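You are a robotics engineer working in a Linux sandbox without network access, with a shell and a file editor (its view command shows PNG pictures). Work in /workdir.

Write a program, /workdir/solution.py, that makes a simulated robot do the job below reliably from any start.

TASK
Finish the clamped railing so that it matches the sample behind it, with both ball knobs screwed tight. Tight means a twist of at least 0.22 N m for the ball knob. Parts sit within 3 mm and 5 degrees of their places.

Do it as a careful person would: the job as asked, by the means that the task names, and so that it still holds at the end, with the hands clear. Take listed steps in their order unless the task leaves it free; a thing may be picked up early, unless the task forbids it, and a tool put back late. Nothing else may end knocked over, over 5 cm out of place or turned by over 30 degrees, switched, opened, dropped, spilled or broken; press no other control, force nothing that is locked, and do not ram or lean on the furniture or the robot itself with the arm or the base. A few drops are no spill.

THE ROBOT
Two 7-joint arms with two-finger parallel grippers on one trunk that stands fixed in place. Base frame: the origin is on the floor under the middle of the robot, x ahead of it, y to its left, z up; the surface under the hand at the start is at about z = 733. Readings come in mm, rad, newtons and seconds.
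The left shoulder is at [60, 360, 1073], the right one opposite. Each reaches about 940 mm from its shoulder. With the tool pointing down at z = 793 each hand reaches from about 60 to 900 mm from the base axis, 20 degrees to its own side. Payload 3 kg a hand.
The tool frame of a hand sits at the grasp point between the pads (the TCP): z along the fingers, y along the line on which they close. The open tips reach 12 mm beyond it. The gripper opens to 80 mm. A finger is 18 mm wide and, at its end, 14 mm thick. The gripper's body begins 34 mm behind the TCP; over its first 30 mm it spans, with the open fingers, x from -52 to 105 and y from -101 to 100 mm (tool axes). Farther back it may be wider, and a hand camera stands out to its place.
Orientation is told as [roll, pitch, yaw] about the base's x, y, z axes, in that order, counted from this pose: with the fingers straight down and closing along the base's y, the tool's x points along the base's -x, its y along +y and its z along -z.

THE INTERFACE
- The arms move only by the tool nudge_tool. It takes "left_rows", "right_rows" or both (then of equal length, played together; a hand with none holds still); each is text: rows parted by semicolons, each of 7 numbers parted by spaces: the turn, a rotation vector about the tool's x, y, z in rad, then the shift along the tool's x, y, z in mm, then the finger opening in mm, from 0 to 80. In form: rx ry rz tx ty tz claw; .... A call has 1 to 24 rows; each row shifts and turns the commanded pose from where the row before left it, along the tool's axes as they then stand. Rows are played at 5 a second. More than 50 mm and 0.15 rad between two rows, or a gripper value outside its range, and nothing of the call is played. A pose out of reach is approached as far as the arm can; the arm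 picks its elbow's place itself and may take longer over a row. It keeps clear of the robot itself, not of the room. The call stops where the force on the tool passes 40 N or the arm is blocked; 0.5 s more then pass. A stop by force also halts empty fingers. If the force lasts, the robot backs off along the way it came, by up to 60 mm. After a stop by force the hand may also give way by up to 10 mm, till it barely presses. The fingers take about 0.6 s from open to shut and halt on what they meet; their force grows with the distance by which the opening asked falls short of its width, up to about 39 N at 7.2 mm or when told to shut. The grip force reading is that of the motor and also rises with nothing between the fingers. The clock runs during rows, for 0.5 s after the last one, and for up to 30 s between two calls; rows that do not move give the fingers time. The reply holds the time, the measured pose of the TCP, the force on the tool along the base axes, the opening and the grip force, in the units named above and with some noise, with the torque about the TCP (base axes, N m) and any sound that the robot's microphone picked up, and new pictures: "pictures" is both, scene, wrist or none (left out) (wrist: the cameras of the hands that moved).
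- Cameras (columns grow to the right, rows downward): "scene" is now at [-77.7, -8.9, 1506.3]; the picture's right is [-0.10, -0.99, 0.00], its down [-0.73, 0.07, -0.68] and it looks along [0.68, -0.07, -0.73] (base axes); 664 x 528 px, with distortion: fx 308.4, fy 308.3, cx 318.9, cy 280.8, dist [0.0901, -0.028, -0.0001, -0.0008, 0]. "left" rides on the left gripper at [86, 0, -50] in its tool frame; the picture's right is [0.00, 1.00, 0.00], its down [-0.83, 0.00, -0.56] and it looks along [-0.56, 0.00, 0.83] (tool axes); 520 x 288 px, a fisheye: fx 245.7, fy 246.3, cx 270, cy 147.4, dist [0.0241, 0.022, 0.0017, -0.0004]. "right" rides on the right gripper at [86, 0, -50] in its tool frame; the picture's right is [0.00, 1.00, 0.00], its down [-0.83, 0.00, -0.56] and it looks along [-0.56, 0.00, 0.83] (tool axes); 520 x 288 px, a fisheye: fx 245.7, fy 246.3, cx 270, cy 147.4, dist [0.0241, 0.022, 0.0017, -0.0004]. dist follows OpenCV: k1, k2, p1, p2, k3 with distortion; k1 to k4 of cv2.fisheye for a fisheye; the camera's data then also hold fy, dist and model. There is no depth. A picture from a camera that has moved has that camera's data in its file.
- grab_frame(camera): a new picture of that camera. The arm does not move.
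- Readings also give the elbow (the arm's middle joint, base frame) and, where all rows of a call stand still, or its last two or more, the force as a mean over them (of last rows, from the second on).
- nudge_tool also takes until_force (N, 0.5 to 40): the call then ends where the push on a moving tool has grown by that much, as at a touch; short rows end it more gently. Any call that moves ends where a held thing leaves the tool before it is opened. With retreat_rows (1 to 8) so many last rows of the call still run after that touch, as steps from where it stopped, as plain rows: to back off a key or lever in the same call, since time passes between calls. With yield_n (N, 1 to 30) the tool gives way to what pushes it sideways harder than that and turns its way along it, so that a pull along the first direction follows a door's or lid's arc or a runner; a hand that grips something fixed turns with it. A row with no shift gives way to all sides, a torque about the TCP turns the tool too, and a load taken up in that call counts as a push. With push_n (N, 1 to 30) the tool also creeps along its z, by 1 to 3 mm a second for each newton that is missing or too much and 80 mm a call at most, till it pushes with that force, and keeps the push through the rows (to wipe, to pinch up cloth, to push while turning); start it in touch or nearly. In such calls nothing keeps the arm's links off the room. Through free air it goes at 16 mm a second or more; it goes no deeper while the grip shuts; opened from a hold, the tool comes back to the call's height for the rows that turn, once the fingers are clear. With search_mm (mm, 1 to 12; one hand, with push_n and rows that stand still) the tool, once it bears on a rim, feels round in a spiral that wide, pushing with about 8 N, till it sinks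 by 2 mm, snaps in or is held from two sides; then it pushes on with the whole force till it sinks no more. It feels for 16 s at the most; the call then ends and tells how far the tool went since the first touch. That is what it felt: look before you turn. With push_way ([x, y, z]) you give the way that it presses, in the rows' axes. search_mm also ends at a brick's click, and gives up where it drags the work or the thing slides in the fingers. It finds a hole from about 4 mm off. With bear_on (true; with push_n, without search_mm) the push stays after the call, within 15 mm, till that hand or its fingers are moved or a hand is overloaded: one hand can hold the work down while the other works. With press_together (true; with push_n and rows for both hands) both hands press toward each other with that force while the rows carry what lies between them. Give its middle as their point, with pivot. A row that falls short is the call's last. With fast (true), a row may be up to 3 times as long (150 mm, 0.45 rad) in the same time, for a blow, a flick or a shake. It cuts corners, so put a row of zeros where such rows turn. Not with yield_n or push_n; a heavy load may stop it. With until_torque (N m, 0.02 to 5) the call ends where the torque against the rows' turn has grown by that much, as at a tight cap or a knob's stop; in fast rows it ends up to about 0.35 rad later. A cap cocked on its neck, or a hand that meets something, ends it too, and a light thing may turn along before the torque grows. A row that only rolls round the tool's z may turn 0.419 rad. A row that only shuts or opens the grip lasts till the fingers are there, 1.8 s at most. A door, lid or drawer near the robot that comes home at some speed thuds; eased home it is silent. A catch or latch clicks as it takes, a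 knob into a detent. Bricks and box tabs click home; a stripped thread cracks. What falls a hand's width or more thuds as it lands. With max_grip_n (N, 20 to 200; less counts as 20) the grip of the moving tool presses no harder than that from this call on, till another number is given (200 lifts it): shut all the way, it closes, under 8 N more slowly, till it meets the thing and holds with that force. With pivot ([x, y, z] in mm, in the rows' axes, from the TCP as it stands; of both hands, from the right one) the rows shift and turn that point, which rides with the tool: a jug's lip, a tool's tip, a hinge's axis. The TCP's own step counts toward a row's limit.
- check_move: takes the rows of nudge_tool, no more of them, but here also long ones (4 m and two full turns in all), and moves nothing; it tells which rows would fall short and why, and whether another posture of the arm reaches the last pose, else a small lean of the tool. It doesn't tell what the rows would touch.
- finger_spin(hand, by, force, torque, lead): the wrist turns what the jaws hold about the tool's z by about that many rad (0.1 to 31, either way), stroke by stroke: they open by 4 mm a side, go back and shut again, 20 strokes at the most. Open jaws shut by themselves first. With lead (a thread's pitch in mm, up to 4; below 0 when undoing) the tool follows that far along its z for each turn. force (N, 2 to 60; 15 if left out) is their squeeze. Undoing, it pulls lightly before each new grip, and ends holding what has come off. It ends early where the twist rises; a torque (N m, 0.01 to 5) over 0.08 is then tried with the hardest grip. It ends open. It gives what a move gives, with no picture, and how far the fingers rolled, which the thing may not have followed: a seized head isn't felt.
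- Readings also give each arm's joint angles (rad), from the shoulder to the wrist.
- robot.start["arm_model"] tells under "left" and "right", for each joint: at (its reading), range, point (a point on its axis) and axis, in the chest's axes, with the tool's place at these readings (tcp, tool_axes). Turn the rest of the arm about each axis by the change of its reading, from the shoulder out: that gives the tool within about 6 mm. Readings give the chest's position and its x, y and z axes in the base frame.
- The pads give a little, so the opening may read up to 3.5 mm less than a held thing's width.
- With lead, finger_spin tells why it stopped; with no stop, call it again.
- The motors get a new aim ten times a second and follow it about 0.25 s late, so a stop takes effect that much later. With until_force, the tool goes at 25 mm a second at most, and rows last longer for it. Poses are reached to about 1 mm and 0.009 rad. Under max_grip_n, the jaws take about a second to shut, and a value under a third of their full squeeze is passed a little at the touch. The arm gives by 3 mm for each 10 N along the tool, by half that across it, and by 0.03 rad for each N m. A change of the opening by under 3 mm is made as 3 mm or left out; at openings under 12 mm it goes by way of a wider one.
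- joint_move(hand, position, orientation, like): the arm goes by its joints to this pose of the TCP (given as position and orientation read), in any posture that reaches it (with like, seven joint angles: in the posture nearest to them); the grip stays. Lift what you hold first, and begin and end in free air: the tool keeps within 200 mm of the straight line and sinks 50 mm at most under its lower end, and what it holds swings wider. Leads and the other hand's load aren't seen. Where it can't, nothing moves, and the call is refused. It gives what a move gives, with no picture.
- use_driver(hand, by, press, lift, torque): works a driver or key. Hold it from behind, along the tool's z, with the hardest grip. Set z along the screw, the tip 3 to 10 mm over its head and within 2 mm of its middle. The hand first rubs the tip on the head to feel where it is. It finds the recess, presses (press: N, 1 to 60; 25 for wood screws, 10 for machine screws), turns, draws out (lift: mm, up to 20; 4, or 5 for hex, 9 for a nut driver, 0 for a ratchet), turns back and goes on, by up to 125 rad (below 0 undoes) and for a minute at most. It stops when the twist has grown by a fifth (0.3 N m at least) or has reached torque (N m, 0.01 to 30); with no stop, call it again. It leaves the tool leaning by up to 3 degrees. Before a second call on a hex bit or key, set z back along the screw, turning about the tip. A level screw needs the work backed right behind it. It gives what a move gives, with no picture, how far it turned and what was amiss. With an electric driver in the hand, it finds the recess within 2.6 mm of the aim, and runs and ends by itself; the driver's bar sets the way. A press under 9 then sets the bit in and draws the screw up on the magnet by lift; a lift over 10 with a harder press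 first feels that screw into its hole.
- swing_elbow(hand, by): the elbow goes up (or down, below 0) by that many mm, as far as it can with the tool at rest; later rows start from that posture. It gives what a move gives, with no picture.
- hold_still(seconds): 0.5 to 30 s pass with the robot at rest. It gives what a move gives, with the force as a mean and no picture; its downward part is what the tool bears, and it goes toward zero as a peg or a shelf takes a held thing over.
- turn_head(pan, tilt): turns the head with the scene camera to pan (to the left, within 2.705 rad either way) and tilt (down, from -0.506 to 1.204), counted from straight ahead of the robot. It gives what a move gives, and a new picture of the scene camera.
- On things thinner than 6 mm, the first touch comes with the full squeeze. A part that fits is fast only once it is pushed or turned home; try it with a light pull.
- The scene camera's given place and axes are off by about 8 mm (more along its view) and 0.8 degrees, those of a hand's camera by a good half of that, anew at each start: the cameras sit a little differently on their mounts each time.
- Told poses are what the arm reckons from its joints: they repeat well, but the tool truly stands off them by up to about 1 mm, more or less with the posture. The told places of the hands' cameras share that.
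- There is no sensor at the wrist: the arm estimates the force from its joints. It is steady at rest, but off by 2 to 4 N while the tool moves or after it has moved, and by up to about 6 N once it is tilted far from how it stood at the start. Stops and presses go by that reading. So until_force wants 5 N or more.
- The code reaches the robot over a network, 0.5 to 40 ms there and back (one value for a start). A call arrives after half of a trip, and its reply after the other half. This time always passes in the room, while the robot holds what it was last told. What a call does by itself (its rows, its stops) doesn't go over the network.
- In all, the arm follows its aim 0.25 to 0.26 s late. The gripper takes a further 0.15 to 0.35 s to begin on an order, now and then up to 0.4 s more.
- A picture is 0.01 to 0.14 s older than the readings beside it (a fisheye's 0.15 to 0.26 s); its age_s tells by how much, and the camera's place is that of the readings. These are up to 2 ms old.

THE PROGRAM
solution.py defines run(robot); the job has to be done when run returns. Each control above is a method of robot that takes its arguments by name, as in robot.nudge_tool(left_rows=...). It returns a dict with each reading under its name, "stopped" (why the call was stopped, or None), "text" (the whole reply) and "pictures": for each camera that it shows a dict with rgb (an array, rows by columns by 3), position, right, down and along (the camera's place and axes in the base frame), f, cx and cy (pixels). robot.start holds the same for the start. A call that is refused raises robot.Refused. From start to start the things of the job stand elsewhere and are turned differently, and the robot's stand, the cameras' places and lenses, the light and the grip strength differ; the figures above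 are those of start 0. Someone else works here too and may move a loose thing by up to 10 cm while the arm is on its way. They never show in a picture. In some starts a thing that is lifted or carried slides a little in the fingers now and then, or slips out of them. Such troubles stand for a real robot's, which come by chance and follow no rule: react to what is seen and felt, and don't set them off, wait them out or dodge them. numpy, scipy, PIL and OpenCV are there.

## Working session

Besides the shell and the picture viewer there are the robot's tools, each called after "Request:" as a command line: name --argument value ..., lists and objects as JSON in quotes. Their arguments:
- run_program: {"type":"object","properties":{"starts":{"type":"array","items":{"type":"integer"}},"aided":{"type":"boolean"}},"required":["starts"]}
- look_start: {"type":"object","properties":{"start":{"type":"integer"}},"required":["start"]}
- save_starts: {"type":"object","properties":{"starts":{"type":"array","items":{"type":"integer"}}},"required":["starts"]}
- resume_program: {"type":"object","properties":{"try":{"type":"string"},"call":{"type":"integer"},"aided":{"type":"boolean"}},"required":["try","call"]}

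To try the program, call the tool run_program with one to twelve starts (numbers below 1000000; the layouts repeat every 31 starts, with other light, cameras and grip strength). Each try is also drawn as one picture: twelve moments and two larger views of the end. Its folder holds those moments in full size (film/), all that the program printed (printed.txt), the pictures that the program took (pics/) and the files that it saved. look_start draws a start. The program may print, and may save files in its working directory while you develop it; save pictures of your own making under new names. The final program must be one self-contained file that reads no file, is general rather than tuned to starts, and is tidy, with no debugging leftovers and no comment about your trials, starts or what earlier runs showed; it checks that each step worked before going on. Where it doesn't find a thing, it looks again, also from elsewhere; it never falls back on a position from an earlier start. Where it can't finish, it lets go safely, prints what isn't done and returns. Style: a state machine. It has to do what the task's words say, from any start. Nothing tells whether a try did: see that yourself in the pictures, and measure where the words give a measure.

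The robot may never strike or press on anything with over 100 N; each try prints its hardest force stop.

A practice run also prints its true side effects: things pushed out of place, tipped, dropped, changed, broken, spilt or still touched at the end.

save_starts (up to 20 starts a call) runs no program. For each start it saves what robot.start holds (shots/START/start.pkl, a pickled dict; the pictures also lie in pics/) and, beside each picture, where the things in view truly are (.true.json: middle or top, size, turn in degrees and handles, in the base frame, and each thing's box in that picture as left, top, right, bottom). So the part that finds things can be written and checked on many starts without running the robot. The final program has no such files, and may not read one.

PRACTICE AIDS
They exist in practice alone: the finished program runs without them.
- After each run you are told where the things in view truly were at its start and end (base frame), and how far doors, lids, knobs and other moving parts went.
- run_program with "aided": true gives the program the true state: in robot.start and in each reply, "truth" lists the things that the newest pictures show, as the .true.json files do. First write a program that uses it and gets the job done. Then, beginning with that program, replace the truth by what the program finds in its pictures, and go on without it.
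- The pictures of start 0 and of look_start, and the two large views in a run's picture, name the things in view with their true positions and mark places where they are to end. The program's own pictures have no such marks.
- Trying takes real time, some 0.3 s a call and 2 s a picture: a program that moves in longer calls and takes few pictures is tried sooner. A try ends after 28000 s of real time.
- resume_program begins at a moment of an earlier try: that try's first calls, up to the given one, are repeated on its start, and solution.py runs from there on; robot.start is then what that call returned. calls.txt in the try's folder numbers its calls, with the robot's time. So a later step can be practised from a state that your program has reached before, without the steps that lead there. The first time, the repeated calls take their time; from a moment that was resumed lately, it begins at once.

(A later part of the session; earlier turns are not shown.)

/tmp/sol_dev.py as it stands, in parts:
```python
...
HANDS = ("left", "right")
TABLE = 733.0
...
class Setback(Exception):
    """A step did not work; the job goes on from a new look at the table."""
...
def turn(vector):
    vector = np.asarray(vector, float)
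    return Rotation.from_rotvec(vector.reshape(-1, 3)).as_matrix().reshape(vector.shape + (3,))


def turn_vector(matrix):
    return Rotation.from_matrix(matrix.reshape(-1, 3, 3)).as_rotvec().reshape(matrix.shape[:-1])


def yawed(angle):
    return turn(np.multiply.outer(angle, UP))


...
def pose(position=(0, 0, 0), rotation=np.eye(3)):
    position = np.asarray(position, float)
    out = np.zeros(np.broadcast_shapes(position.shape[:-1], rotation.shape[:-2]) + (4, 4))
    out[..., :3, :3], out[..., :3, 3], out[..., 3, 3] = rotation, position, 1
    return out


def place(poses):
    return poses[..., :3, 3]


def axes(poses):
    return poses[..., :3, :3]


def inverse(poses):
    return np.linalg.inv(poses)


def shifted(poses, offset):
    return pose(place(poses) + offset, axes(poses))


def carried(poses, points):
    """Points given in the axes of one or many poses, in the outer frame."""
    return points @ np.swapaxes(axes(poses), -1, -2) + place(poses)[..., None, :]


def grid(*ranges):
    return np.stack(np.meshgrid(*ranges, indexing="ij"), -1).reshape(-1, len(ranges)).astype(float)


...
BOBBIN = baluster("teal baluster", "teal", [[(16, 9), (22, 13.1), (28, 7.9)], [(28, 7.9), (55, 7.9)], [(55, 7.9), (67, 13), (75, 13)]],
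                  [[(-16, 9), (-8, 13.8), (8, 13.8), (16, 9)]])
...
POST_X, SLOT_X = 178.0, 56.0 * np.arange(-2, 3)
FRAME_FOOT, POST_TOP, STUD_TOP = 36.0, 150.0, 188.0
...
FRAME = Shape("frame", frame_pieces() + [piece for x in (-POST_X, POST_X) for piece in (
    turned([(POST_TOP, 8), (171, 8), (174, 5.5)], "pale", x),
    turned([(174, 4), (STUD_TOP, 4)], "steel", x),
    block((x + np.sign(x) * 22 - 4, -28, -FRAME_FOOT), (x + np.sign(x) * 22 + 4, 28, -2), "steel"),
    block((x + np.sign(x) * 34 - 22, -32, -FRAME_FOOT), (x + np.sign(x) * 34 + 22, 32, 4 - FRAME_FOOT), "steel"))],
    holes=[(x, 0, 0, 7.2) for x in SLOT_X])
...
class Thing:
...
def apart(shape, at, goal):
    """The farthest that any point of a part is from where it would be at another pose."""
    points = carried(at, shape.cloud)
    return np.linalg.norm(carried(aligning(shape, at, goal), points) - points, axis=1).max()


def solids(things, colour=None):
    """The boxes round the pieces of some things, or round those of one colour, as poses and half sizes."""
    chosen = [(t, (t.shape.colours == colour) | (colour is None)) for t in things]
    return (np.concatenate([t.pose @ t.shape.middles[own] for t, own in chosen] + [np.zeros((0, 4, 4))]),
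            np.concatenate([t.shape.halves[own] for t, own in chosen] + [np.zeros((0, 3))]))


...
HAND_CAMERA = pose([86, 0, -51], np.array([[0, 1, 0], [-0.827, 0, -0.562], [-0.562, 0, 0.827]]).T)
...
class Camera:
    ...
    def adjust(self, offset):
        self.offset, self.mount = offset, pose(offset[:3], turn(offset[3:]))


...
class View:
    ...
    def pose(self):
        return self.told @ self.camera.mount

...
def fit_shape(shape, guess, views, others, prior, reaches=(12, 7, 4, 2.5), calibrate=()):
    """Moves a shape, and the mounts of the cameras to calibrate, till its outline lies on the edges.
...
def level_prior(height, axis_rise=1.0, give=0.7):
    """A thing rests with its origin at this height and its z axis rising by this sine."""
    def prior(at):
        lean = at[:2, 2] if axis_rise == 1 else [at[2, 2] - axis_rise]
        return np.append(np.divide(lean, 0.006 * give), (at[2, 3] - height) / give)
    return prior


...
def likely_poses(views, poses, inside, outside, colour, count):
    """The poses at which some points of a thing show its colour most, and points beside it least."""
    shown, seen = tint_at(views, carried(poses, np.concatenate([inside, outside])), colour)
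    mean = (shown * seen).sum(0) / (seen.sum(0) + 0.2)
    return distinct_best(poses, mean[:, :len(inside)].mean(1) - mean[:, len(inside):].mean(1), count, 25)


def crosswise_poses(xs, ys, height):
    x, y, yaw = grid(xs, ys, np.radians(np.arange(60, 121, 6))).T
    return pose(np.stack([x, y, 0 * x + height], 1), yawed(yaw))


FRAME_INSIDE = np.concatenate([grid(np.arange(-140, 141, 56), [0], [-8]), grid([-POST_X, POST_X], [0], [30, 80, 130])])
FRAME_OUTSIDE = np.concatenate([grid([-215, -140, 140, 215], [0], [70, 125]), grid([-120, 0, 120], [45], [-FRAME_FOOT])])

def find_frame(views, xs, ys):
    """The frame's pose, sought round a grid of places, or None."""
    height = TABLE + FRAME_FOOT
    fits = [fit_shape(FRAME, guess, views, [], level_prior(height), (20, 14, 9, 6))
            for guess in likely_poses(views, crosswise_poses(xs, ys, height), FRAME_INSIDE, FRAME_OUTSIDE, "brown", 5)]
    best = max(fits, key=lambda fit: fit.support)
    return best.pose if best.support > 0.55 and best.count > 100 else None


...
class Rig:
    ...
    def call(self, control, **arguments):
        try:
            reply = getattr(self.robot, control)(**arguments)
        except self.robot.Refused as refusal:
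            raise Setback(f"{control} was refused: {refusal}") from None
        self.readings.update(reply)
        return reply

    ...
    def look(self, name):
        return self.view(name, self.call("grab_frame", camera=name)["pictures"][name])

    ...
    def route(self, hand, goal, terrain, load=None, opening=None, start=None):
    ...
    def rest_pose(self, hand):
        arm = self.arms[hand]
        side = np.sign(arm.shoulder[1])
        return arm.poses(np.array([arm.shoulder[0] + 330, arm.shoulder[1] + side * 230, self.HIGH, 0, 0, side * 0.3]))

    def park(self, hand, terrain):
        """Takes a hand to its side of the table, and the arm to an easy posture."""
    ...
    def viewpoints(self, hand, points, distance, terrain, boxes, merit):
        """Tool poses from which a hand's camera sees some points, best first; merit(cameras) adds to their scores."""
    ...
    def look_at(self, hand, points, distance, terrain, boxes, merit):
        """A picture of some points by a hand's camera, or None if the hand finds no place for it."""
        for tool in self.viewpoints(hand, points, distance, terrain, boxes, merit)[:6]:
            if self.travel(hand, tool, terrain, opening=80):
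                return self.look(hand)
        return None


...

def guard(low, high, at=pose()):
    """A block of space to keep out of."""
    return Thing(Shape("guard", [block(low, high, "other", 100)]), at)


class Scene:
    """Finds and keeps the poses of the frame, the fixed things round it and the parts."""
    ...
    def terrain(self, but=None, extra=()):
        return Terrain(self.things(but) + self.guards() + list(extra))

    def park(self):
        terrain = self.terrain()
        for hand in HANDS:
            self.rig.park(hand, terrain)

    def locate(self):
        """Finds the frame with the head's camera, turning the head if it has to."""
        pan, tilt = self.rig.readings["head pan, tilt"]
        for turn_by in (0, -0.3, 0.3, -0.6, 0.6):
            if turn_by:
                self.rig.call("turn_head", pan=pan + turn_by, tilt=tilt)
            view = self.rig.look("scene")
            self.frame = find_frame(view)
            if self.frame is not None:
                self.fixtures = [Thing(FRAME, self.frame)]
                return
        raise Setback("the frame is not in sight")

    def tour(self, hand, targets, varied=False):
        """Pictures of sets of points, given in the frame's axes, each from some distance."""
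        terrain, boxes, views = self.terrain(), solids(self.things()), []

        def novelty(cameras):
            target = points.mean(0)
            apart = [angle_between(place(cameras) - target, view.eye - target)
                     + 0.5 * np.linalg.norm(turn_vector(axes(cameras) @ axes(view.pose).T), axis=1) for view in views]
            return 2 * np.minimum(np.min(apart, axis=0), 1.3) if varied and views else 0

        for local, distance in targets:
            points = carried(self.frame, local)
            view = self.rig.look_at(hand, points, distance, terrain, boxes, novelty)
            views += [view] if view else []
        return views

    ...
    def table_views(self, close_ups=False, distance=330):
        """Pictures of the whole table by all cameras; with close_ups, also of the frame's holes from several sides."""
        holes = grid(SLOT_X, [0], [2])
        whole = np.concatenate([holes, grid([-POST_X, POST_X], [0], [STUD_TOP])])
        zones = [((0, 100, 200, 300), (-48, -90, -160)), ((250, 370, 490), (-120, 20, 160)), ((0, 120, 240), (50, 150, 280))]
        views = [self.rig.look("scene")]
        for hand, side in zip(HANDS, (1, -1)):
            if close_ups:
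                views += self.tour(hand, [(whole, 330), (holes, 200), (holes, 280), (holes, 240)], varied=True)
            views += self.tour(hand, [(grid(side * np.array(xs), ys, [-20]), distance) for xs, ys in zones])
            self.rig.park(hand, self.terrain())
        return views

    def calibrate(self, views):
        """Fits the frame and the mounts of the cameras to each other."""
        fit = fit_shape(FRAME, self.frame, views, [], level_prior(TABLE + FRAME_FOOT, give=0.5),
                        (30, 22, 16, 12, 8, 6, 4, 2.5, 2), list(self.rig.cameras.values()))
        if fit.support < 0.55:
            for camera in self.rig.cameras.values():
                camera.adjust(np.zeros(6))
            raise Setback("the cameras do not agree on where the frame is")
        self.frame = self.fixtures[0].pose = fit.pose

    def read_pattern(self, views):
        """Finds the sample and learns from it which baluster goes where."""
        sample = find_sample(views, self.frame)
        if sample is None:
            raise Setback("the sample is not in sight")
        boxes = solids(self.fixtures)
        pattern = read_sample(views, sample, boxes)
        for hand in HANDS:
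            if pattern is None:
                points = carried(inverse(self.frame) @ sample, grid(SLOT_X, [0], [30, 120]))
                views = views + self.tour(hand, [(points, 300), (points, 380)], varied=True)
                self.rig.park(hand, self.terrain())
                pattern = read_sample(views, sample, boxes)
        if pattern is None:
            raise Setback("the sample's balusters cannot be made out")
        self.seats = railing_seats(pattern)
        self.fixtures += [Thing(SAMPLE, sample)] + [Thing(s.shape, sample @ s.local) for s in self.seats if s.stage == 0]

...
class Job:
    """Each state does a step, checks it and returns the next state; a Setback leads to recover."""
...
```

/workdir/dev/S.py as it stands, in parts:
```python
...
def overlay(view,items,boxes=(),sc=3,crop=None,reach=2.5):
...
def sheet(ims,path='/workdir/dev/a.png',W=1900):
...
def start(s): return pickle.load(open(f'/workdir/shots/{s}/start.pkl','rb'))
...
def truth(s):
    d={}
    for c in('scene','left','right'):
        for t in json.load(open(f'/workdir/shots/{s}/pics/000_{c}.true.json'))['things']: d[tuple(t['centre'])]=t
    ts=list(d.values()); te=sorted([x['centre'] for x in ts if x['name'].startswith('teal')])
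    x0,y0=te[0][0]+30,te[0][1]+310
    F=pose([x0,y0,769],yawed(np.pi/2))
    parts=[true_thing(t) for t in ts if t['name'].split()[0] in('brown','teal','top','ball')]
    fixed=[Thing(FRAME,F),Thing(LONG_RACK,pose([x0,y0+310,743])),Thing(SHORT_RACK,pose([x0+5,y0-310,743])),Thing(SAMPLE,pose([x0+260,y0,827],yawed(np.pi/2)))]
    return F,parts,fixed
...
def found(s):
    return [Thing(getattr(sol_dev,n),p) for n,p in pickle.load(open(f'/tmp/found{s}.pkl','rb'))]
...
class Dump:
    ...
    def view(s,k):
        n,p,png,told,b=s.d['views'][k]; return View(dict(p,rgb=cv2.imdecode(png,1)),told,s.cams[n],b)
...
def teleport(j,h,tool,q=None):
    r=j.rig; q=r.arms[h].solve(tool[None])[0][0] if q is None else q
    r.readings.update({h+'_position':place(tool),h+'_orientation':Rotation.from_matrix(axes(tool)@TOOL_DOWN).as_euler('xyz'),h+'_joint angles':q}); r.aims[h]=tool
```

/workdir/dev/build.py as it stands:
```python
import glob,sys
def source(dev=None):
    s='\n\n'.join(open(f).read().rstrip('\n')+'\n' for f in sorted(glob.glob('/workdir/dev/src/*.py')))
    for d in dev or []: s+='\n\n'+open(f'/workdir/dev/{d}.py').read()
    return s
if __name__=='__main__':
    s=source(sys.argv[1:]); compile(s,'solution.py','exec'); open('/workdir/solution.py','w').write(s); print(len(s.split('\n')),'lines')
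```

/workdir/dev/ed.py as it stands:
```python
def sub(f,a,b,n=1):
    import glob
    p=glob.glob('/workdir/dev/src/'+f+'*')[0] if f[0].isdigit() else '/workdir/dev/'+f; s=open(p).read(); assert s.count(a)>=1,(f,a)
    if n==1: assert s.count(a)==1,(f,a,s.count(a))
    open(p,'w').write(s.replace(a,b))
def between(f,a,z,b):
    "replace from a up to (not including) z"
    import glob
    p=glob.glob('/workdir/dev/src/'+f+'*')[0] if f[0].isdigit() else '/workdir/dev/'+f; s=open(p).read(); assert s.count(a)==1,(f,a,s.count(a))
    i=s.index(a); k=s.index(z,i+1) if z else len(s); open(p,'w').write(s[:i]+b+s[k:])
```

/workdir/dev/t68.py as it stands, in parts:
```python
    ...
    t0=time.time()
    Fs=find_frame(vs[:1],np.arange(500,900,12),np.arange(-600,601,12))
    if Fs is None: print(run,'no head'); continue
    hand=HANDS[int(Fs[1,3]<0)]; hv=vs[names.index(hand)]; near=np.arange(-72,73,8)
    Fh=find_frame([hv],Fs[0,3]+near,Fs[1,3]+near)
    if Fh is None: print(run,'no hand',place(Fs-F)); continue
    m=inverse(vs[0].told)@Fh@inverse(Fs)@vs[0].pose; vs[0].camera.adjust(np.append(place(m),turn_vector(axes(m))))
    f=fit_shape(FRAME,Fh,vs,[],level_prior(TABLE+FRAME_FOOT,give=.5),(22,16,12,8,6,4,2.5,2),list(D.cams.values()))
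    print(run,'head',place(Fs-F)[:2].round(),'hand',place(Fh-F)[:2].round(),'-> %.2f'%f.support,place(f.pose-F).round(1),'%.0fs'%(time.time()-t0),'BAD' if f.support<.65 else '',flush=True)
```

```bash
cd /workdir/dev; export OMP_NUM_THREADS=1 OPENBLAS_NUM_THREADS=1; cat > t69.py <<'E'
from S import *
# head-only frame search under extra errors
rng=np.random.default_rng(int(sys.argv[1])); extra=float(sys.argv[2]); res={}
for run in sys.argv[3:]:
    D=Dump(run); v=D.view(D.d['fits'][0][3][0]); s=int(run.split('start')[1]); F=truth(s%31)[0]; told=v.told
    for k in range(3):
        o=extra*rng.normal(size=6)*np.array([6,6,10,.011,.011,.011]); v.told=told@pose(o[:3],turn(o[3:]))
        height=TABLE+FRAME_FOOT; gs_=likely_poses([v],crosswise_poses(np.arange(500,900,12),np.arange(-600,601,12),height),FRAME_INSIDE,FRAME_OUTSIDE,"brown",5)
        for give in (.7,3,8):
            fits=[fit_shape(FRAME,g,[v],[],level_prior(height,give=give),(20,14,9,6)) for g in gs_]
            best=max(fits,key=lambda f:f.support); err=np.linalg.norm(place(best.pose-F)[:2])
            res.setdefault(give,[]).append((best.support,err))
            if err>130 or best.support<.6: print(run,give,o.round(2),[(round(f.support,2),place(f.pose-F)[:2].round()) for f in fits],flush=True)
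for g,r in res.items(): r=np.array(r); print(g,np.percentile(r[:,0],[0,5,50]),np.percentile(r[:,1],[50,95,100]))
E
R=$(cd ../runs; for d in 02[1-8]*; do [ -f $d/dump.pkl ] && grep -q "calibrate FRAME" $d/log.txt && echo $d; done); python3 t69.py 2 1 $R > /tmp/o1.txt 2>&1 & python3 t69.py 3 1.6 $R > /tmp/o2.txt 2>&1; wait; cut -c1-250 /tmp/o1.txt /tmp/o2.txt
```

```text
021_start10 0.7 [-6.06  4.7  20.57 -0.02 -0.02 -0.02] [(np.float64(0.26), array([-27.,  14.])), (np.float64(0.21), array([-63.,   9.])), (np.float64(0.53), array([-32.,  32.])), (np.float64(0.53), array([-32.,  32.])), (np.float64(0.21), array([-178.
021_start15 0.7 [-4.45  2.87 -0.77 -0.01 -0.01  0.02] [(np.float64(0.24), array([-54.,  10.])), (np.float64(0.35), array([-33.,  11.])), (np.float64(0.44), array([-7., 20.])), (np.float64(0.43), array([-7., 20.])), (np.float64(0.22), array([-52.,  38
021_start25 0.7 [ 5.4  -0.95 -9.68  0.02  0.01  0.  ] [(np.float64(0.57), array([ 34., -24.])), (np.float64(0.3), array([-72.,   3.])), (np.float64(0.39), array([ 32., -24.])), (np.float64(0.2), array([85., 91.])), (np.float64(0.27), array([-62., 103
027_start56 0.7 [ 2.84 -6.8  -9.43  0.01 -0.02  0.01] [(np.float64(0.55), array([35.,  6.])), (np.float64(0.31), array([-71.,  31.])), (np.float64(0.3), array([-0., -2.])), (np.float64(0.27), array([-12.,  11.])), (np.float64(0.54), array([35.,  6.])
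027_start56 3 [ 2.84 -6.8  -9.43  0.01 -0.02  0.01] [(np.float64(0.59), array([34.,  6.])), (np.float64(0.32), array([-70.,  30.])), (np.float64(0.28), array([-3.,  1.])), (np.float64(0.27), array([-14.,  12.])), (np.float64(0.56), array([34.,  6.]))
028_start1012 0.7 [  6.49   4.05 -18.08   0.01   0.    -0.01] [(np.float64(0.3), array([13., -9.])), (np.float64(0.58), array([ 36., -29.])), (np.float64(0.29), array([ 10., -10.])), (np.float64(0.35), array([-95.,  50.])), (np.float64(0.1), array([-
028_start1012 0.7 [  1.02  14.65 -12.89   0.03   0.02   0.  ] [(np.float64(0.51), array([ 48., -23.])), (np.float64(0.26), array([ 16., -21.])), (np.float64(0.1), array([-132.,   31.])), (np.float64(0.58), array([ 49., -45.])), (np.float64(0.1), arra
028_start1012 3 [  1.02  14.65 -12.89   0.03   0.02   0.  ] [(np.float64(0.53), array([ 47., -35.])), (np.float64(0.27), array([ 17., -21.])), (np.float64(0.11), array([-132.,   31.])), (np.float64(0.58), array([ 47., -45.])), (np.float64(0.09), arra
0.7 [0.44 0.62 0.82] [21.26 44.67 66.29]
3 [0.58 0.69 0.86] [20.01 41.16 65.05]
8 [0.77 0.79 0.9 ] [16.63 31.91 41.87]
021_start1 0.7 [-19.39  -2.23 -13.84   0.06   0.    -0.01] [(np.float64(0.25), array([42., 16.])), (np.float64(0.4), array([-59.,   8.])), (np.float64(0.47), array([102.,  22.])), (np.float64(0.18), array([-103.,   10.])), (np.float64(0.55), array([1
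021_start1 3 [-19.39  -2.23 -13.84   0.06   0.    -0.01] [(np.float64(0.32), array([36., 14.])), (np.float64(0.41), array([-58.,   8.])), (np.float64(0.55), array([101.,  29.])), (np.float64(0.18), array([-103.,   11.])), (np.float64(0.55), array([10
021_start10 0.7 [-1.76  5.19 30.96 -0.   -0.    0.02] [(np.float64(0.29), array([-22.,   5.])), (np.float64(0.34), array([3., 8.])), (np.float64(0.55), array([-12.,  -2.])), (np.float64(0.32), array([-158.,   28.])), (np.float64(0.59), array([-11.,  
021_start14 0.7 [-2.06 -7.51  3.67 -0.04  0.01  0.01] [(np.float64(0.59), array([-55., -12.])), (np.float64(0.3), array([ 219., -123.])), (np.float64(0.59), array([-55., -12.])), (np.float64(0.25), array([ 184., -117.])), (np.float64(0.12), array([-1
021_start25 0.7 [ -5.84   5.11 -36.46   0.02   0.02  -0.02] [(np.float64(0.5), array([ 31., -30.])), (np.float64(0.34), array([-79., -12.])), (np.float64(0.26), array([-15., -10.])), (np.float64(0.26), array([-41., -13.])), (np.float64(0.32), array([
021_start25 3 [ -5.84   5.11 -36.46   0.02   0.02  -0.02] [(np.float64(0.51), array([ 31., -31.])), (np.float64(0.35), array([-78., -12.])), (np.float64(0.26), array([-14., -11.])), (np.float64(0.26), array([-41., -13.])), (np.float64(0.31), array([-
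021_start6 0.7 [ 3.19  1.11  2.22 -0.03 -0.01  0.  ] [(np.float64(0.26), array([195.,   2.])), (np.float64(0.59), array([-41.,   0.])), (np.float64(0.59), array([-41.,   6.])), (np.float64(0.6), array([-41.,   6.])), (np.float64(0.12), array([205., -
025_start1 0.7 [-11.5   10.75  20.32  -0.03   0.    -0.  ] [(np.float64(0.29), array([169., -48.])), (np.float64(0.5), array([-64.,  21.])), (np.float64(0.54), array([196., -46.])), (np.float64(0.21), array([-71.,  -7.])), (np.float64(0.55), array([1
025_start1 3 [-11.5   10.75  20.32  -0.03   0.    -0.  ] [(np.float64(0.32), array([170., -49.])), (np.float64(0.5), array([-63.,  11.])), (np.float64(0.55), array([195., -46.])), (np.float64(0.27), array([-56.,  -3.])), (np.float64(0.55), array([195
026_start13 0.7 [24.84 -0.96  0.23 -0.04  0.   -0.  ] [(np.float64(0.49), array([-64., -27.])), (np.float64(0.5), array([-64., -13.])), (np.float64(0.21), array([-92., -19.])), (np.float64(0.49), array([-64., -27.])), (np.float64(0.17), array([-167.,
026_start13 3 [24.84 -0.96  0.23 -0.04  0.   -0.  ] [(np.float64(0.59), array([-62., -24.])), (np.float64(0.59), array([-62., -24.])), (np.float64(0.16), array([-96.,  -4.])), (np.float64(0.59), array([-62., -24.])), (np.float64(0.15), array([-170., 
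026_start24 0.7 [  2.56   7.53 -23.68   0.03  -0.01   0.02] [(np.float64(0.56), array([ 43., -21.])), (np.float64(0.52), array([ 44., -18.])), (np.float64(0.43), array([36., -9.])), (np.float64(0.35), array([-72.,  80.])), (np.float64(0.41), array([-
026_start27 0.7 [-4.11 12.53 41.12 -0.01 -0.04 -0.01] [(np.float64(0.33), array([182.,  52.])), (np.float64(0.47), array([-41.,  55.])), (np.float64(0.1), array([-185.,   82.])), (np.float64(0.39), array([-41.,  34.])), (np.float64(0.16), array([165.
026_start27 3 [-4.11 12.53 41.12 -0.01 -0.04 -0.01] [(np.float64(0.32), array([185.,  50.])), (np.float64(0.47), array([-40.,  55.])), (np.float64(0.28), array([-181.,   82.])), (np.float64(0.41), array([-40.,  35.])), (np.float64(0.17), array([164.,
026_start27 0.7 [ 3.62 10.08 17.26 -0.01 -0.01  0.02] [(np.float64(0.29), array([170.,   6.])), (np.float64(0.56), array([-38.,  17.])), (np.float64(0.5), array([-38.,   9.])), (np.float64(0.06), array([-188.,   62.])), (np.float64(0.24), array([157.
027_start12 0.7 [-0.69 -1.32 -3.56  0.03  0.02  0.02] [(np.float64(0.55), array([ 48., -26.])), (np.float64(0.54), array([ 49., -16.])), (np.float64(0.15), array([-113.,   16.])), (np.float64(0.27), array([  4., -24.])), (np.float64(0.36), array([-69
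027_start27 0.7 [ 7.34 15.57 15.45 -0.02  0.01 -0.01] [(np.float64(0.34), array([165., -14.])), (np.float64(0.53), array([-45., -21.])), (np.float64(0.52), array([-45., -21.])), (np.float64(0.07), array([-190.,   23.])), (np.float64(0.16), array([164
027_start27 3 [ 7.34 15.57 15.45 -0.02  0.01 -0.01] [(np.float64(0.34), array([164., -14.])), (np.float64(0.58), array([-44., -20.])), (np.float64(0.58), array([-44., -20.])), (np.float64(0.21), array([-189.,   23.])), (np.float64(0.15), array([165.,
027_start27 0.7 [ 7.9  -1.07 13.73  0.05  0.02  0.04] [(np.float64(0.59), array([ 76., -20.])), (np.float64(0.52), array([ 75., -35.])), (np.float64(0.26), array([ 18., -24.])), (np.float64(0.37), array([-92.,  57.])), (np.float64(0.11), array([-121.
027_start31 0.7 [-0.54 -1.39 11.73 -0.04 -0.   -0.  ] [(np.float64(0.29), array([221., -21.])), (np.float64(0.53), array([-54.,   0.])), (np.float64(0.53), array([-54.,  19.])), (np.float64(0.53), array([-54.,  19.])), (np.float64(0.14), array([202.,
027_start32 0.7 [ 3.57 12.93  7.56 -0.03 -0.01  0.  ] [(np.float64(0.28), array([170., -55.])), (np.float64(0.51), array([-64.,  -7.])), (np.float64(0.54), array([198., -52.])), (np.float64(0.53), array([198., -52.])), (np.float64(0.22), array([-69.,
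027_start32 3 [ 3.57 12.93  7.56 -0.03 -0.01  0.  ] [(np.float64(0.27), array([170., -55.])), (np.float64(0.55), array([-63.,  -6.])), (np.float64(0.57), array([193., -54.])), (np.float64(0.57), array([193., -54.])), (np.float64(0.29), array([-60.,  
027_start34 0.7 [  2.23 -11.32  21.74  -0.02   0.     0.  ] [(np.float64(0.58), array([-22.,  -9.])), (np.float64(0.58), array([-22.,  -9.])), (np.float64(0.38), array([-32.,  -8.])), (np.float64(0.59), array([-22.,  -9.])), (np.float64(0.37), array(
027_start35 0.7 [-9.97  0.06 23.79 -0.02 -0.   -0.03] [(np.float64(0.55), array([-31.,   7.])), (np.float64(0.33), array([203., 155.])), (np.float64(0.33), array([197., 148.])), (np.float64(0.44), array([226., 159.])), (np.float64(0.11), array([224.,
027_start35 3 [-9.97  0.06 23.79 -0.02 -0.   -0.03] [(np.float64(0.58), array([-29.,   8.])), (np.float64(0.36), array([207., 154.])), (np.float64(0.33), array([198., 148.])), (np.float64(0.48), array([218., 154.])), (np.float64(0.12), array([221.,  
028_start1005 0.7 [14.36  0.33 13.69 -0.01  0.01 -0.02] [(np.float64(0.34), array([-33., -27.])), (np.float64(0.6), array([-24., -24.])), (np.float64(0.28), array([-53.,  -7.])), (np.float64(0.6), array([-24., -24.])), (np.float64(0.33), array([-179.
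028_start1017 0.7 [-10.51   2.07  14.79  -0.01   0.01   0.04] [(np.float64(0.55), array([-25.,   5.])), (np.float64(0.29), array([-61.,  -4.])), (np.float64(0.4), array([-12.,   5.])), (np.float64(0.4), array([-7.,  5.])), (np.float64(0.21), array([2
028_start1020 0.7 [ 1.72 13.13 28.3  -0.03  0.05  0.  ] [(np.float64(0.51), array([ 231., -138.])), (np.float64(0.27), array([-83., -71.])), (np.float64(0.34), array([-78., -37.])), (np.float64(0.14), array([ 233., -205.])), (np.float64(0.12), array(
028_start1020 3 [ 1.72 13.13 28.3  -0.03  0.05  0.  ] [(np.float64(0.5), array([ 232., -138.])), (np.float64(0.25), array([-81., -71.])), (np.float64(0.35), array([-78., -38.])), (np.float64(0.15), array([ 232., -205.])), (np.float64(0.12), array([19
028_start994 0.7 [ 1.64 -6.46 21.96  0.03 -0.    0.01] [(np.float64(0.59), array([109.,  -0.])), (np.float64(0.32), array([49., -5.])), (np.float64(0.59), array([109., -20.])), (np.float64(0.59), array([109.,  -0.])), (np.float64(0.59), array([109., 
0.7 [0.47 0.55 0.76] [ 31.76  66.93 268.67]
3 [0.47 0.59 0.84] [ 30.61  66.23 270.08]
8 [0.65 0.79 0.9 ] [26.13 52.7  70.95]
```

```bash
cd /workdir/dev; export OMP_NUM_THREADS=1 OPENBLAS_NUM_THREADS=1; python3 - <<'E'
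from ed import *
sub('04','''    """The frame's pose, sought round a grid of places, or None."""
    height = TABLE + FRAME_FOOT
    fits = [fit_shape(FRAME, guess, views, [], level_prior(height), (20, 14, 9, 6))
            for guess in likely_poses(views, crosswise_poses(xs, ys, height), FRAME_INSIDE, FRAME_OUTSIDE, "brown", 5)]''',
'''    """The frame's pose as a camera shows it that is not calibrated yet, sought round a grid of places; or None."""
    height = TABLE + FRAME_FOOT
    fits = [fit_shape(FRAME, guess, [view], [], level_prior(height, give=8), (20, 14, 9, 6))
            for guess in likely_poses([view], crosswise_poses(xs, ys, height), FRAME_INSIDE, FRAME_OUTSIDE, "brown", 5)]''')
sub('04','def find_frame(views, xs, ys):','def find_frame(view, xs, ys):')
between('08','    def locate(self):','    def tour(','''    def sight_frame(self):
        """A picture by the head's camera that shows the frame, and where it shows it; the head turns if it has to."""
        pan, tilt = self.rig.readings["head pan, tilt"]
        for turn_by in (0, -0.3, 0.3, -0.6, 0.6):
            if turn_by:
                self.rig.call("turn_head", pan=pan + turn_by, tilt=tilt)
            view = self.rig.look("scene")
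            rough = find_frame(view, np.arange(500, 900, 12), np.arange(-600, 601, 12))
            if rough is not None:
                return view, rough
        raise Setback("the frame is not in sight")

    def locate(self):
        """Finds the frame by a hand's camera from high up, and moves the head's, which is farther off, to agree."""
        head, rough = self.sight_frame()
        x, y, _ = place(rough)
        for hand in HANDS if y > 0 else HANDS[::-1]:
            view = self.rig.look_at(hand, carried(rough, FRAME_MARKS), 350, self.terrain(), solids([]), lambda cameras: 0)
            self.park()
            frame = view and find_frame(view, x + np.arange(-90, 91, 9), y + np.arange(-90, 91, 9))
            if frame is not None:
                mount = inverse(head.told) @ frame @ inverse(rough) @ head.pose
                head.camera.adjust(np.append(place(mount), turn_vector(axes(mount))))
                self.frame, self.fixtures = frame, [Thing(FRAME, frame)]
                return
        raise Setback("the hands' cameras do not show the frame")

''')
sub('08','''        holes = grid(SLOT_X, [0], [2])
        whole = np.concatenate([holes, grid([-POST_X, POST_X], [0], [STUD_TOP])])
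''','')
sub('08','''[(whole, 330), (holes, 200), (holes, 280), (holes, 240)]''','''[(FRAME_MARKS, 330), (HOLES, 200), (HOLES, 280), (HOLES, 240)]''')
sub('08','''def guard(low''','''HOLES = grid(SLOT_X, [0], [2])
FRAME_MARKS = np.concatenate([HOLES, grid([-POST_X, POST_X], [0], [STUD_TOP])])


def guard(low''')
sub('08','(30, 22, 16, 12, 8, 6, 4, 2.5, 2), list','(22, 16, 12, 8, 6, 4, 2.5, 2), list')
sub('t68.py','find_frame(vs[:1],','find_frame(vs[0],')
sub('t68.py','find_frame([hv],','find_frame(hv,')
sub('t68.py','near=np.arange(-72,73,8)','near=np.arange(-90,91,9)')
E
R=$(cd ../runs; for d in 02[1-8]*; do [ -f $d/dump.pkl ] && grep -q "calibrate FRAME" $d/log.txt && echo $d; done); python3 t68.py 2 1 $R > /tmp/o1.txt 2>&1 & python3 t68.py 3 1.6 $R > /tmp/o2.txt 2>&1; wait; grep -E "BAD|no |Error" /tmp/o1.txt /tmp/o2.txt; wc -l /tmp/o1.txt /tmp/o2.txt; cat /tmp/o2.txt | sed 's/.*hand//' | sort -t'>' -k2 | head -5
cat > t70.py <<'E'
from S import *
# is the locating viewpoint reachable over the blanket guard?
for s in range(31):
    j=Job(type('R',(),{'start':start(s)})); rig=j.rig; F=truth(s)[0]
    for h in HANDS: teleport(j,h,rig.rest_pose(h))
    T=j.scene.terrain(); out=[]
    for h in HANDS if F[1,3]>0 else HANDS[::-1]:
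        P=carried(F,FRAME_MARKS); vs=rig.viewpoints(h,P,350,T,solids([]),lambda c:0)[:6]
        ok=[k for k,t in enumerate(vs) if rig.route(h,t,T,None,80) is not None][:1]
        if ok:
            t=vs[ok[0]]; c=t@HAND_CAMERA; x,y,z=carried(inverse(c),P).T
            out.append(f'{h[0]} {ok} {place(t).round()} d{np.linalg.norm(place(c)-P.mean(0)):.0f} seen {((np.abs(np.arctan2(x, np.hypot(y, z))) < 0.85) & (np.abs(np.arctan2(y, z) + 0.08) < 0.43)).sum()}')
        else: out.append(h+' none')
    print(s,place(F)[:2],*out)
E
python3 t70.py | cut -c1-150 | awk 'NR%3==0 || /none/'
```

```text
/tmp/o2.txt:021_start1 head [ -4. -13.] hand [-13. -21.] -> 0.42 [-11.6 -13.6   0.2] 1s BAD
/tmp/o2.txt:026_start25 head [-8. 14.] hand [14.  1.] -> 0.40 [17.6 -7.9  0.5] 1s BAD
  54 /tmp/o1.txt
  54 /tmp/o2.txt
 108 total
 [14.  1.] -> 0.40 [17.6 -7.9  0.5] 1s BAD
 [-13. -21.] -> 0.42 [-11.6 -13.6   0.2] 1s BAD
 [-6.  2.] -> 0.77 [ 0.1  1.  -1.6] 1s 
 [-14.  10.] -> 0.79 [ 0.1  0.3 -0. ] 1s 
 [ 8. -8.] -> 0.81 [-0.1  0.  -0.3] 1s 
2 [ 790. -100.] r [0] [ 691. -157. 1162.] d437 seen 7 l [0] [ 691.   55. 1130.] d437 seen 7
5 [790. -50.] r [0] [ 691. -107. 1162.] d437 seen 7 l [0] [ 691.    7. 1162.] d437 seen 7
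8 [ 740. -250.] r [0] [ 745. -253. 1095.] d350 seen 7 l [0] [ 683.  -55. 1117.] d437 seen 7
11 [690.   0.] r [0] [ 687.  -77. 1083.] d350 seen 7 l [0] [ 693.   77. 1083.] d350 seen 7
14 [ 690. -100.] r [0] [ 695. -103. 1095.] d350 seen 7 l [0] [ 633.   -1. 1162.] d437 seen 7
17 [ 690. -100.] r [0] [ 695. -103. 1095.] d350 seen 7 l [0] [ 633.   -1. 1162.] d437 seen 7
20 [ 740. -150.] r [0] [ 641. -207. 1162.] d437 seen 7 l [0] [ 641.    5. 1130.] d437 seen 7
23 [690.   0.] r [0] [ 687.  -77. 1083.] d350 seen 7 l [0] [ 693.   77. 1083.] d350 seen 7
26 [690.   0.] r [0] [ 687.  -77. 1083.] d350 seen 7 l [0] [ 693.   77. 1083.] d350 seen 7
29 [ 690. -200.] r [0] [ 695. -203. 1095.] d350 seen 7 l [0] [ 633. -101. 1162.] d437 seen 7
```

```bash
cd /workdir/dev; export OMP_NUM_THREADS=1 OPENBLAS_NUM_THREADS=1; python3 - <<'E'
from ed import *
between('08','    def calibrate(self','    def read_pattern','''    def calibrate(self, views):
        """Fits the frame and the mounts of the cameras to each other; of several first guesses, the best fit is kept."""
        cameras, results = list(self.rig.cameras.values()), []
        before = [camera.offset for camera in cameras]
        for shift in grid((-12, 0, 12), (-12, 0, 12), [0]):
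            fit = fit_shape(FRAME, shifted(self.frame, shift), views, [], level_prior(TABLE + FRAME_FOOT, give=0.5),
                            (22, 16, 12, 8, 6, 4, 2.5, 2), cameras)
            results.append((fit, [camera.offset for camera in cameras]))
            for camera, offset in zip(cameras, before):
                camera.adjust(offset)
        fit, offsets = max(results, key=lambda result: result[0].support)
        if fit.support < 0.6:
            raise Setback("the cameras do not agree on where the frame is")
        for camera, offset in zip(cameras, offsets):
            camera.adjust(offset)
        self.frame = self.fixtures[0].pose = fit.pose

''')
sub('t68.py','''    f=fit_shape(FRAME,Fh,vs,[],level_prior(TABLE+FRAME_FOOT,give=.5),(22,16,12,8,6,4,2.5,2),list(D.cams.values()))
''','''    sc=Scene(type('R',(),{'cameras':D.cams})); sc.frame=Fh; sc.fixtures=[Thing(FRAME,Fh)]
    try: sc.calibrate(vs)
    except Setback: print(run,'BAD'); continue
    f=fit_shape(FRAME,sc.frame,vs,[],level_prior(TABLE+FRAME_FOOT,give=.5),(2,))
''')
E
R=$(cd ../runs; for d in 02[1-8]*; do [ -f $d/dump.pkl ] && grep -q "calibrate FRAME" $d/log.txt && echo $d; done); timeout 560 python3 t68.py 3 1.6 $R > /tmp/o2.txt 2>&1 & python3 t68.py 0 0 028_start1019 028_start1005;  python3 - <<'E'
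from S import *
D=Dump('028_start1019'); sh,g,p,vs,b=D.fit(0)
sheet([overlay(v,[(FRAME,p)],sc=1.8,reach=4) for v in (vs[2],vs[3],vs[10],vs[4])])
E
wait; grep -E "BAD|no |Error" /tmp/o2.txt; wc -l /tmp/o2.txt; cat /tmp/o2.txt | sed 's/.*hand//' | sort -t'>' -k2 | head -5
```

```text
028_start1019 head [-4. 14.] hand [-2.  2.] -> 0.77 [ 0.2  1.2 -1.7] 9s 
028_start1005 head [17. -2.] hand [ 4. -1.] -> 0.81 [-0.1 -0.1 -0.5] 8s 
54 /tmp/o2.txt
 [-6.  2.] -> 0.77 [ 0.2  1.1 -1.7] 8s 
 [-14.  10.] -> 0.79 [ 0.1  0.3 -0.1] 8s 
 [ 8. -8.] -> 0.81 [-0.1  0.  -0.3] 9s 
 [-7. -1.] -> 0.81 [-0.1 -0.1 -0.6] 8s 
 [-6. -5.] -> 0.82 [-0.2 -0.   0.1] 8s 
```

View /workdir/dev/a.png

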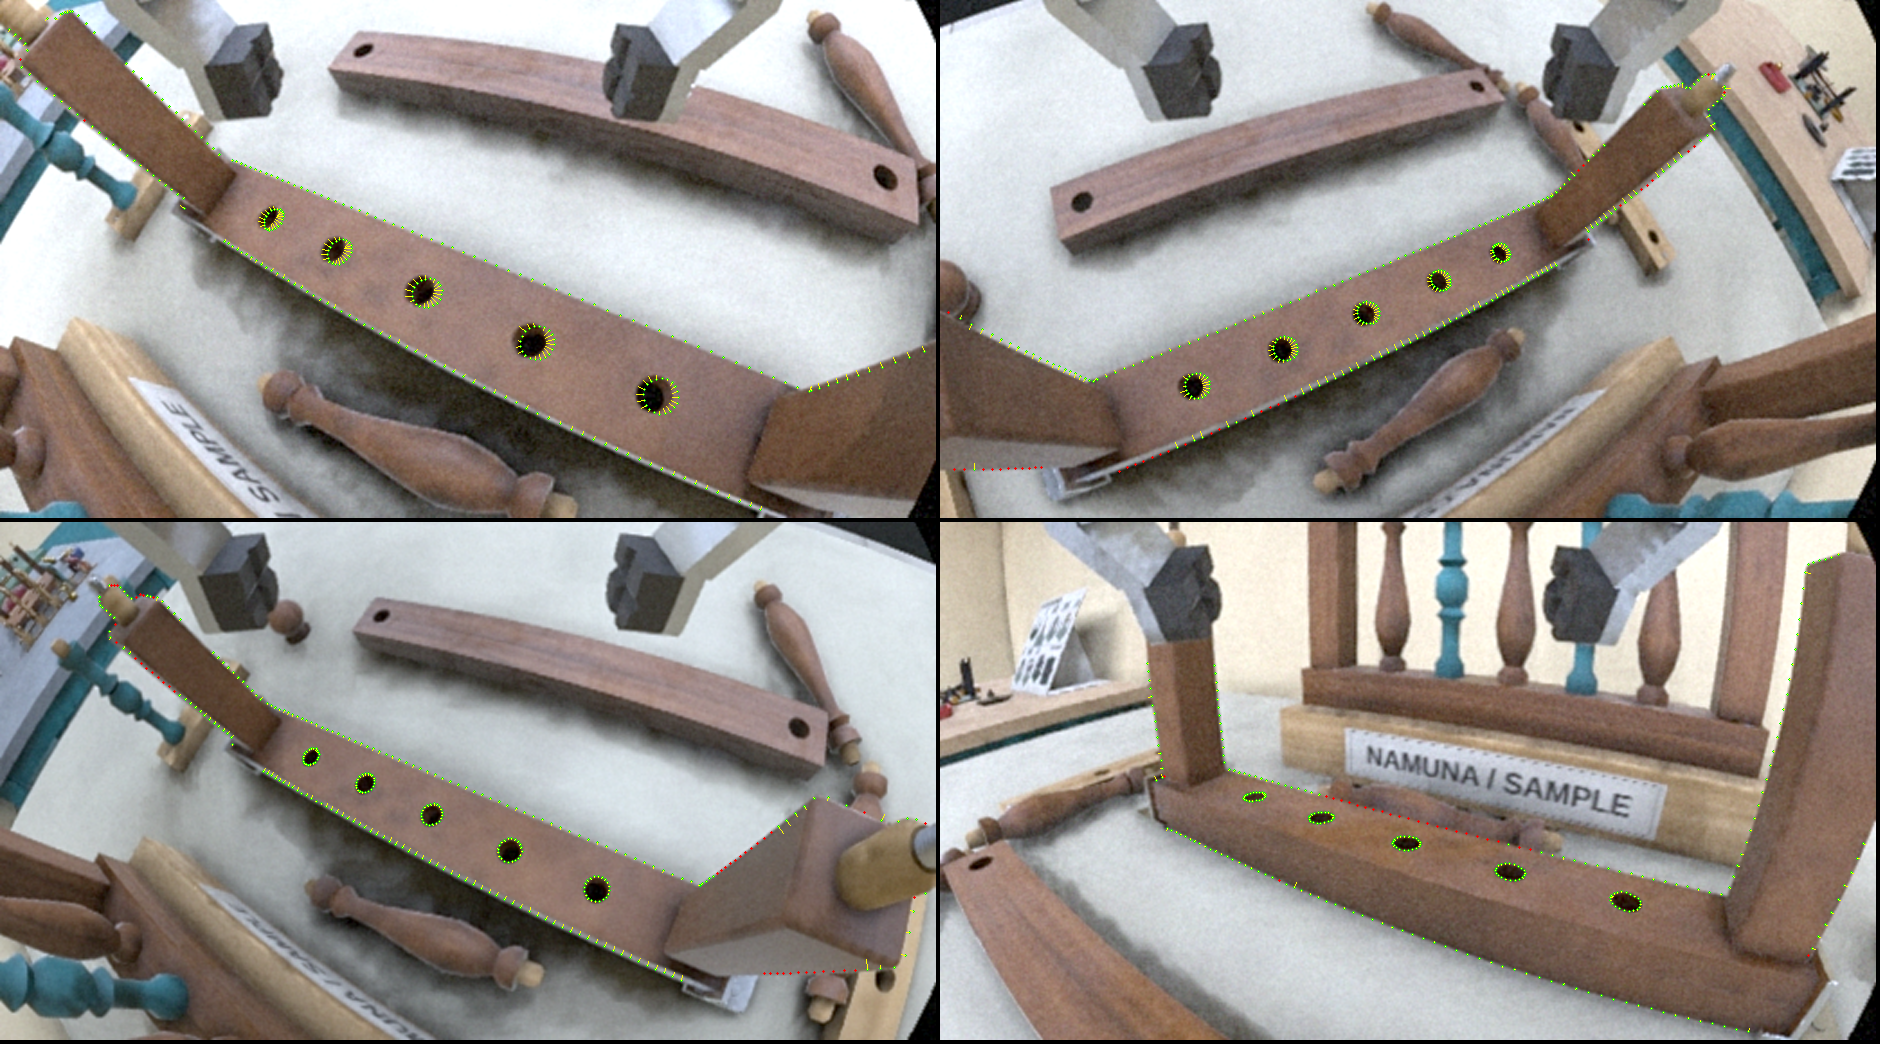

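```bash
cd /workdir; cat dev/sb.sh; for s in 1019 1017; do echo == $s; grep -E "SHOVE|SETBACK|PICK|SURVEY" runs/028_start$s/log.txt | cut -c1-150; done
```

```text
# sb.sh run lines-before : context of each setback
grep -B${2:-4} SETBACK /workdir/runs/$1/log.txt | sed 's/stopped in row//; s/the force on the tool.*got/FORCE/; s/; the commanded pose is now the measured one//; s/   */ /g' | cut -c1-${3:-150}
== 1019
[80s c40] PICK brown baluster [667.7 274.2 747.8] l(-71,0,t0)o34s0.9   
[145s c60] SHOVE brown baluster [811.1  18.  747.6] r(37,29,t-2)o0s-1.2   (array([-14.1,  95. ,   0. ]), array([-14.1,  95. ,   0. ]))
[215s c75] SHOVE brown baluster [797.2 113.  747.4] l(37,-7,t3)o0s1.3  SWING (array([ 7.7, 13.3,  0. ]), array([ 4.1, 12.8,  0. ]))
[273s c89] PICK teal baluster [ 781.3 -308.3  826.3] r(71,45,t-0)o50s2.1   
[349s c112] SHOVE brown baluster [802.2 124.3 747.8] l(37,-7,t2)o0s1.4  SWING (array([  3.6, -23.7,   0. ]), array([  3.6, -23.7,   0. ]))
[410s c127] SHOVE brown baluster [804.3 100.  747.7] l(37,36,t-2)o0s0.9   (array([  5. , -84.4,   0. ]), array([  8.5, -83.8,   0. ]))
[478s c143] SHOVE brown baluster [802.   65.9 747.6] r(37,36,t-2)o0s0.5   (array([  7.6, -22.8,   0. ]), array([  7.6, -22.8,   0. ]))
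[542s c157] SHOVE brown baluster [809.8  44.8 747.4] l(-31,29,t-2)o0s0.4   (array([ -7.6, -15.2,   0. ]), array([ -1.9, -13.3,   0. ]))
[605s c171] PICK teal baluster [ 711.  -309.   826.7] r(71,45,t-0)o50s2.1   
[680s c194] SHOVE brown baluster [808.5  37.2 747.5] l(-31,29,t-2)o0s1.5   (array([ -7.7, -15.1,   0. ]), array([ -2. , -13.3,   0. ]))
[744s c208] SHOVE brown baluster [806.7  33.1 747.4] r(-31,-21,t2)o0s0.5   (array([ 13.4, -83.8,   0. ]), array([ 19.1, -82. ,   0. ]))
[799s c219] SETBACK the brown baluster did not follow the fingertips
[808s c223] SURVEY
[843s c243] SHOVE brown baluster [791.3  10.5 747.8] r(-31,-14,t2)o0s1.7  SWING (array([ 19.3, -94. ,   0. ]), array([ 19.3, -94. ,   0. ]))
[928s c259] SHOVE brown baluster [811.7 -81.9 747.2] r(-94.0,29,t-0,k-14)o0s-0.1   (array([ 13.2, -83. ,   0. ]), array([ 13.2, -83. ,   0. ]))
[993s c274] SHOVE brown baluster [ 824.3 -160.8  747.2] r(-94.0,-7,t0)o80s0.7  SWING (array([ 13.3, -58.5,   0. ]), array([ 13.3, -58.5,   0. ]))
[1042s c287] SHOVE brown baluster [ 838.3 -215.2  746.8] r(37,21,t-1)o0s0.8   (array([ -4.7, -62.8,   0. ]), array([  2.3, -61.1,   0. ]))
[1094s c301] PICK brown baluster [569.5 396.  749.4] l(71,45,t0)o50s2.3 seat  
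[1148s c328] PICK brown baluster [505.8 210.7 749.4] r(-31,0,t0)o57s2.6   
[1197s c351] PICK brown baluster [449.4 120.6 748.5] r(71,45,t0)o50s2.2 seat  
[1255s c378] PICK brown baluster [ 829.1 -265.3  746.6] r(-31,30,t6)o47s1.4   
[1303s c400] PICK brown baluster [422.2  40.1 748.5] r(71,45,t0)o50s2.3 seat  
[1362s c428] PICK teal baluster [ 513.4 -360.5  745.4] r(71,45,t0)o50s2.3 seat  
[1370s c432] SETBACK a ball knob is not seen where it was
[1379s c436] SURVEY
[1410s c453] PICK teal baluster [ 464.  -160.3  746.4] r(71,45,t0)o34s1.2 seat  
[1481s c487] PICK teal baluster [ 512.8 -359.8  744.6] r(71,45,t0)o50s2.1 seat  
[1573s c543] PICK top rail [585.3  30.7 745.5] r(0,0,t-0)o70s2.3 seat  
[1618s c567] PICK ball knob [ 660.1 -413.4  759.7] r(0,90,t-0)o63s2.8 seat  
[1893s c598] PICK ball knob [ 616.6 -262.6  760.1] r(0,90,t-0)o63s2.8   
[1931s c618] PICK ball knob [ 569.5 -199.6  760.7] l(0,90,t0)o63s2.8 seat  
== 1017
[78s c40] PICK top rail [698.8 -34.7 745.5] r(0,0,t-0)o60s1.7   
[128s c60] SHOVE brown baluster [854.9 -22.2 747.9] r(37,29,t-2)o0s-0.2   (array([ 10.6, -39.4,   0. ]), array([  3.6, -37.8,   0. ]))
[195s c74] PICK brown baluster [727.6 304.9 748.6] l(-31,0,t-0)o57s2.6   
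[260s c94] PICK brown baluster [620.3 300.1 748.6] r(71,45,t0)o50s2.1 seat  
[311s c103] SETBACK the brown baluster did not come up: stopped in row 5 (right hand): the held thing left the tool; the commanded pose is now the mea
[320s c107] SURVEY
[359s c128] SHOVE brown baluster [862.5 -56.9 748.6] r(68,-14,t2)o0s0.5   (array([23.2, -6.2,  0. ]), array([11.6, -3.1,  0. ]))
[424s c140] SHOVE brown baluster [876.6 -60.3 748.5] r(37,36,t-2)o0s1.5   (array([ -8.3, -60.2,   0. ]), array([-11.7, -59.2,   0. ]))
[486s c155] PICK brown baluster [ 869.5 -102.5  748.4] r(36,15,t-1,k-32)o42s-2.5   
[572s c181] PICK brown baluster [ 501.6 -460.5  748.9] r(71,45,t0)o50s2.2 seat  
[627s c209] PICK brown baluster [613.  300.7 748.5] r(71,45,t0)o50s1.3 seat  
[691s c237] PICK brown baluster [613.   11.2 748.6] r(-31,0,t0)o57s2.6   
[732s c258] PICK brown baluster [500.  219.9 748.6] l(71,45,t0)o50s2.2 seat  
[782s c283] PICK teal baluster [ 829.9 -409.1  827.6] r(71,90,t-0)o50s2.5 seat  
[833s c309] PICK teal baluster [ 760.3 -409.3  827.5] r(71,75,t-0)o50s2.3 seat  
[881s c335] PICK top rail [530.5  20.2 746. ] r(0,0,t0)o70s2.3 seat  
[931s c360] PICK ball knob [ 577.3 -238.   761. ] r(0,90,t0)o63s2.8 seat  
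[1185s c388] PICK ball knob [ 632.3 -489.1  760.4] r(0,90,t0)o63s2.8   
[1221s c408] PICK ball knob [ 499.1 -259.7  760.8] l(0,90,t0)o63s2.8 seat  
```

```bash
cd /workdir/dev; cat > tail_study.py <<'E'
def _stop(self): return None
_stop.__name__='choose'
Job.choose=_stop
E
cat > t71.py <<'E'
from S import *
# check study-only dumps against the layouts
for f in sorted(glob.glob(f'/workdir/runs/{sys.argv[1]}_start*/dump.pkl')):
    s=int(f.split('start')[1].split('/')[0]); d=pickle.load(open(f,'rb')); F,parts,fixed=truth(s%31)
    st=next((x for x in d['states'] if x[0]=='choose'),None)
    log=open(f.replace('dump.pkl','log.txt')).read()
    if st is None: print(s,'NO CHOOSE'); continue
    n,c,Fr,fx,lo,se,r=st; ref=found(s%31); out=[]
    for nm,p,*_ in [x for x in fx if x[0] in('SAMPLE','LONG_RACK','SHORT_RACK')]+lo:
        sh=getattr(sol_dev,nm); e=min((min(apart(sh,p@q,t.pose) for q in [pose(),*([pose(rotation=yawed(np.pi))] if not sh.round else [pose(rotation=turn([np.pi,0,0]))] if sh is BOBBIN else [])]) for t in ref if t.shape is sh),default=999)
        out.append(f'{nm[:2]}{e:.0f}' if e>3.5 else '.')
    sup=[l.split('sup ')[1][:4] for l in log.splitlines() if 'calibrate' in l]
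    print(s,s%31,'t%.0f'%r['time_s'],'F',place(Fr-F).round(1),'sup',min(sup),max(sup),len(lo),len(fx),' '.join(out),'SETBACK' if 'SETBACK' in log else '','SURVEY' if 'SURVEY' in log else '')
E
ls /tmp/found*.pkl | wc -l; cd ..; python3 dev/build.py tail_log tail_study
```

```text
31
2463 lines
```

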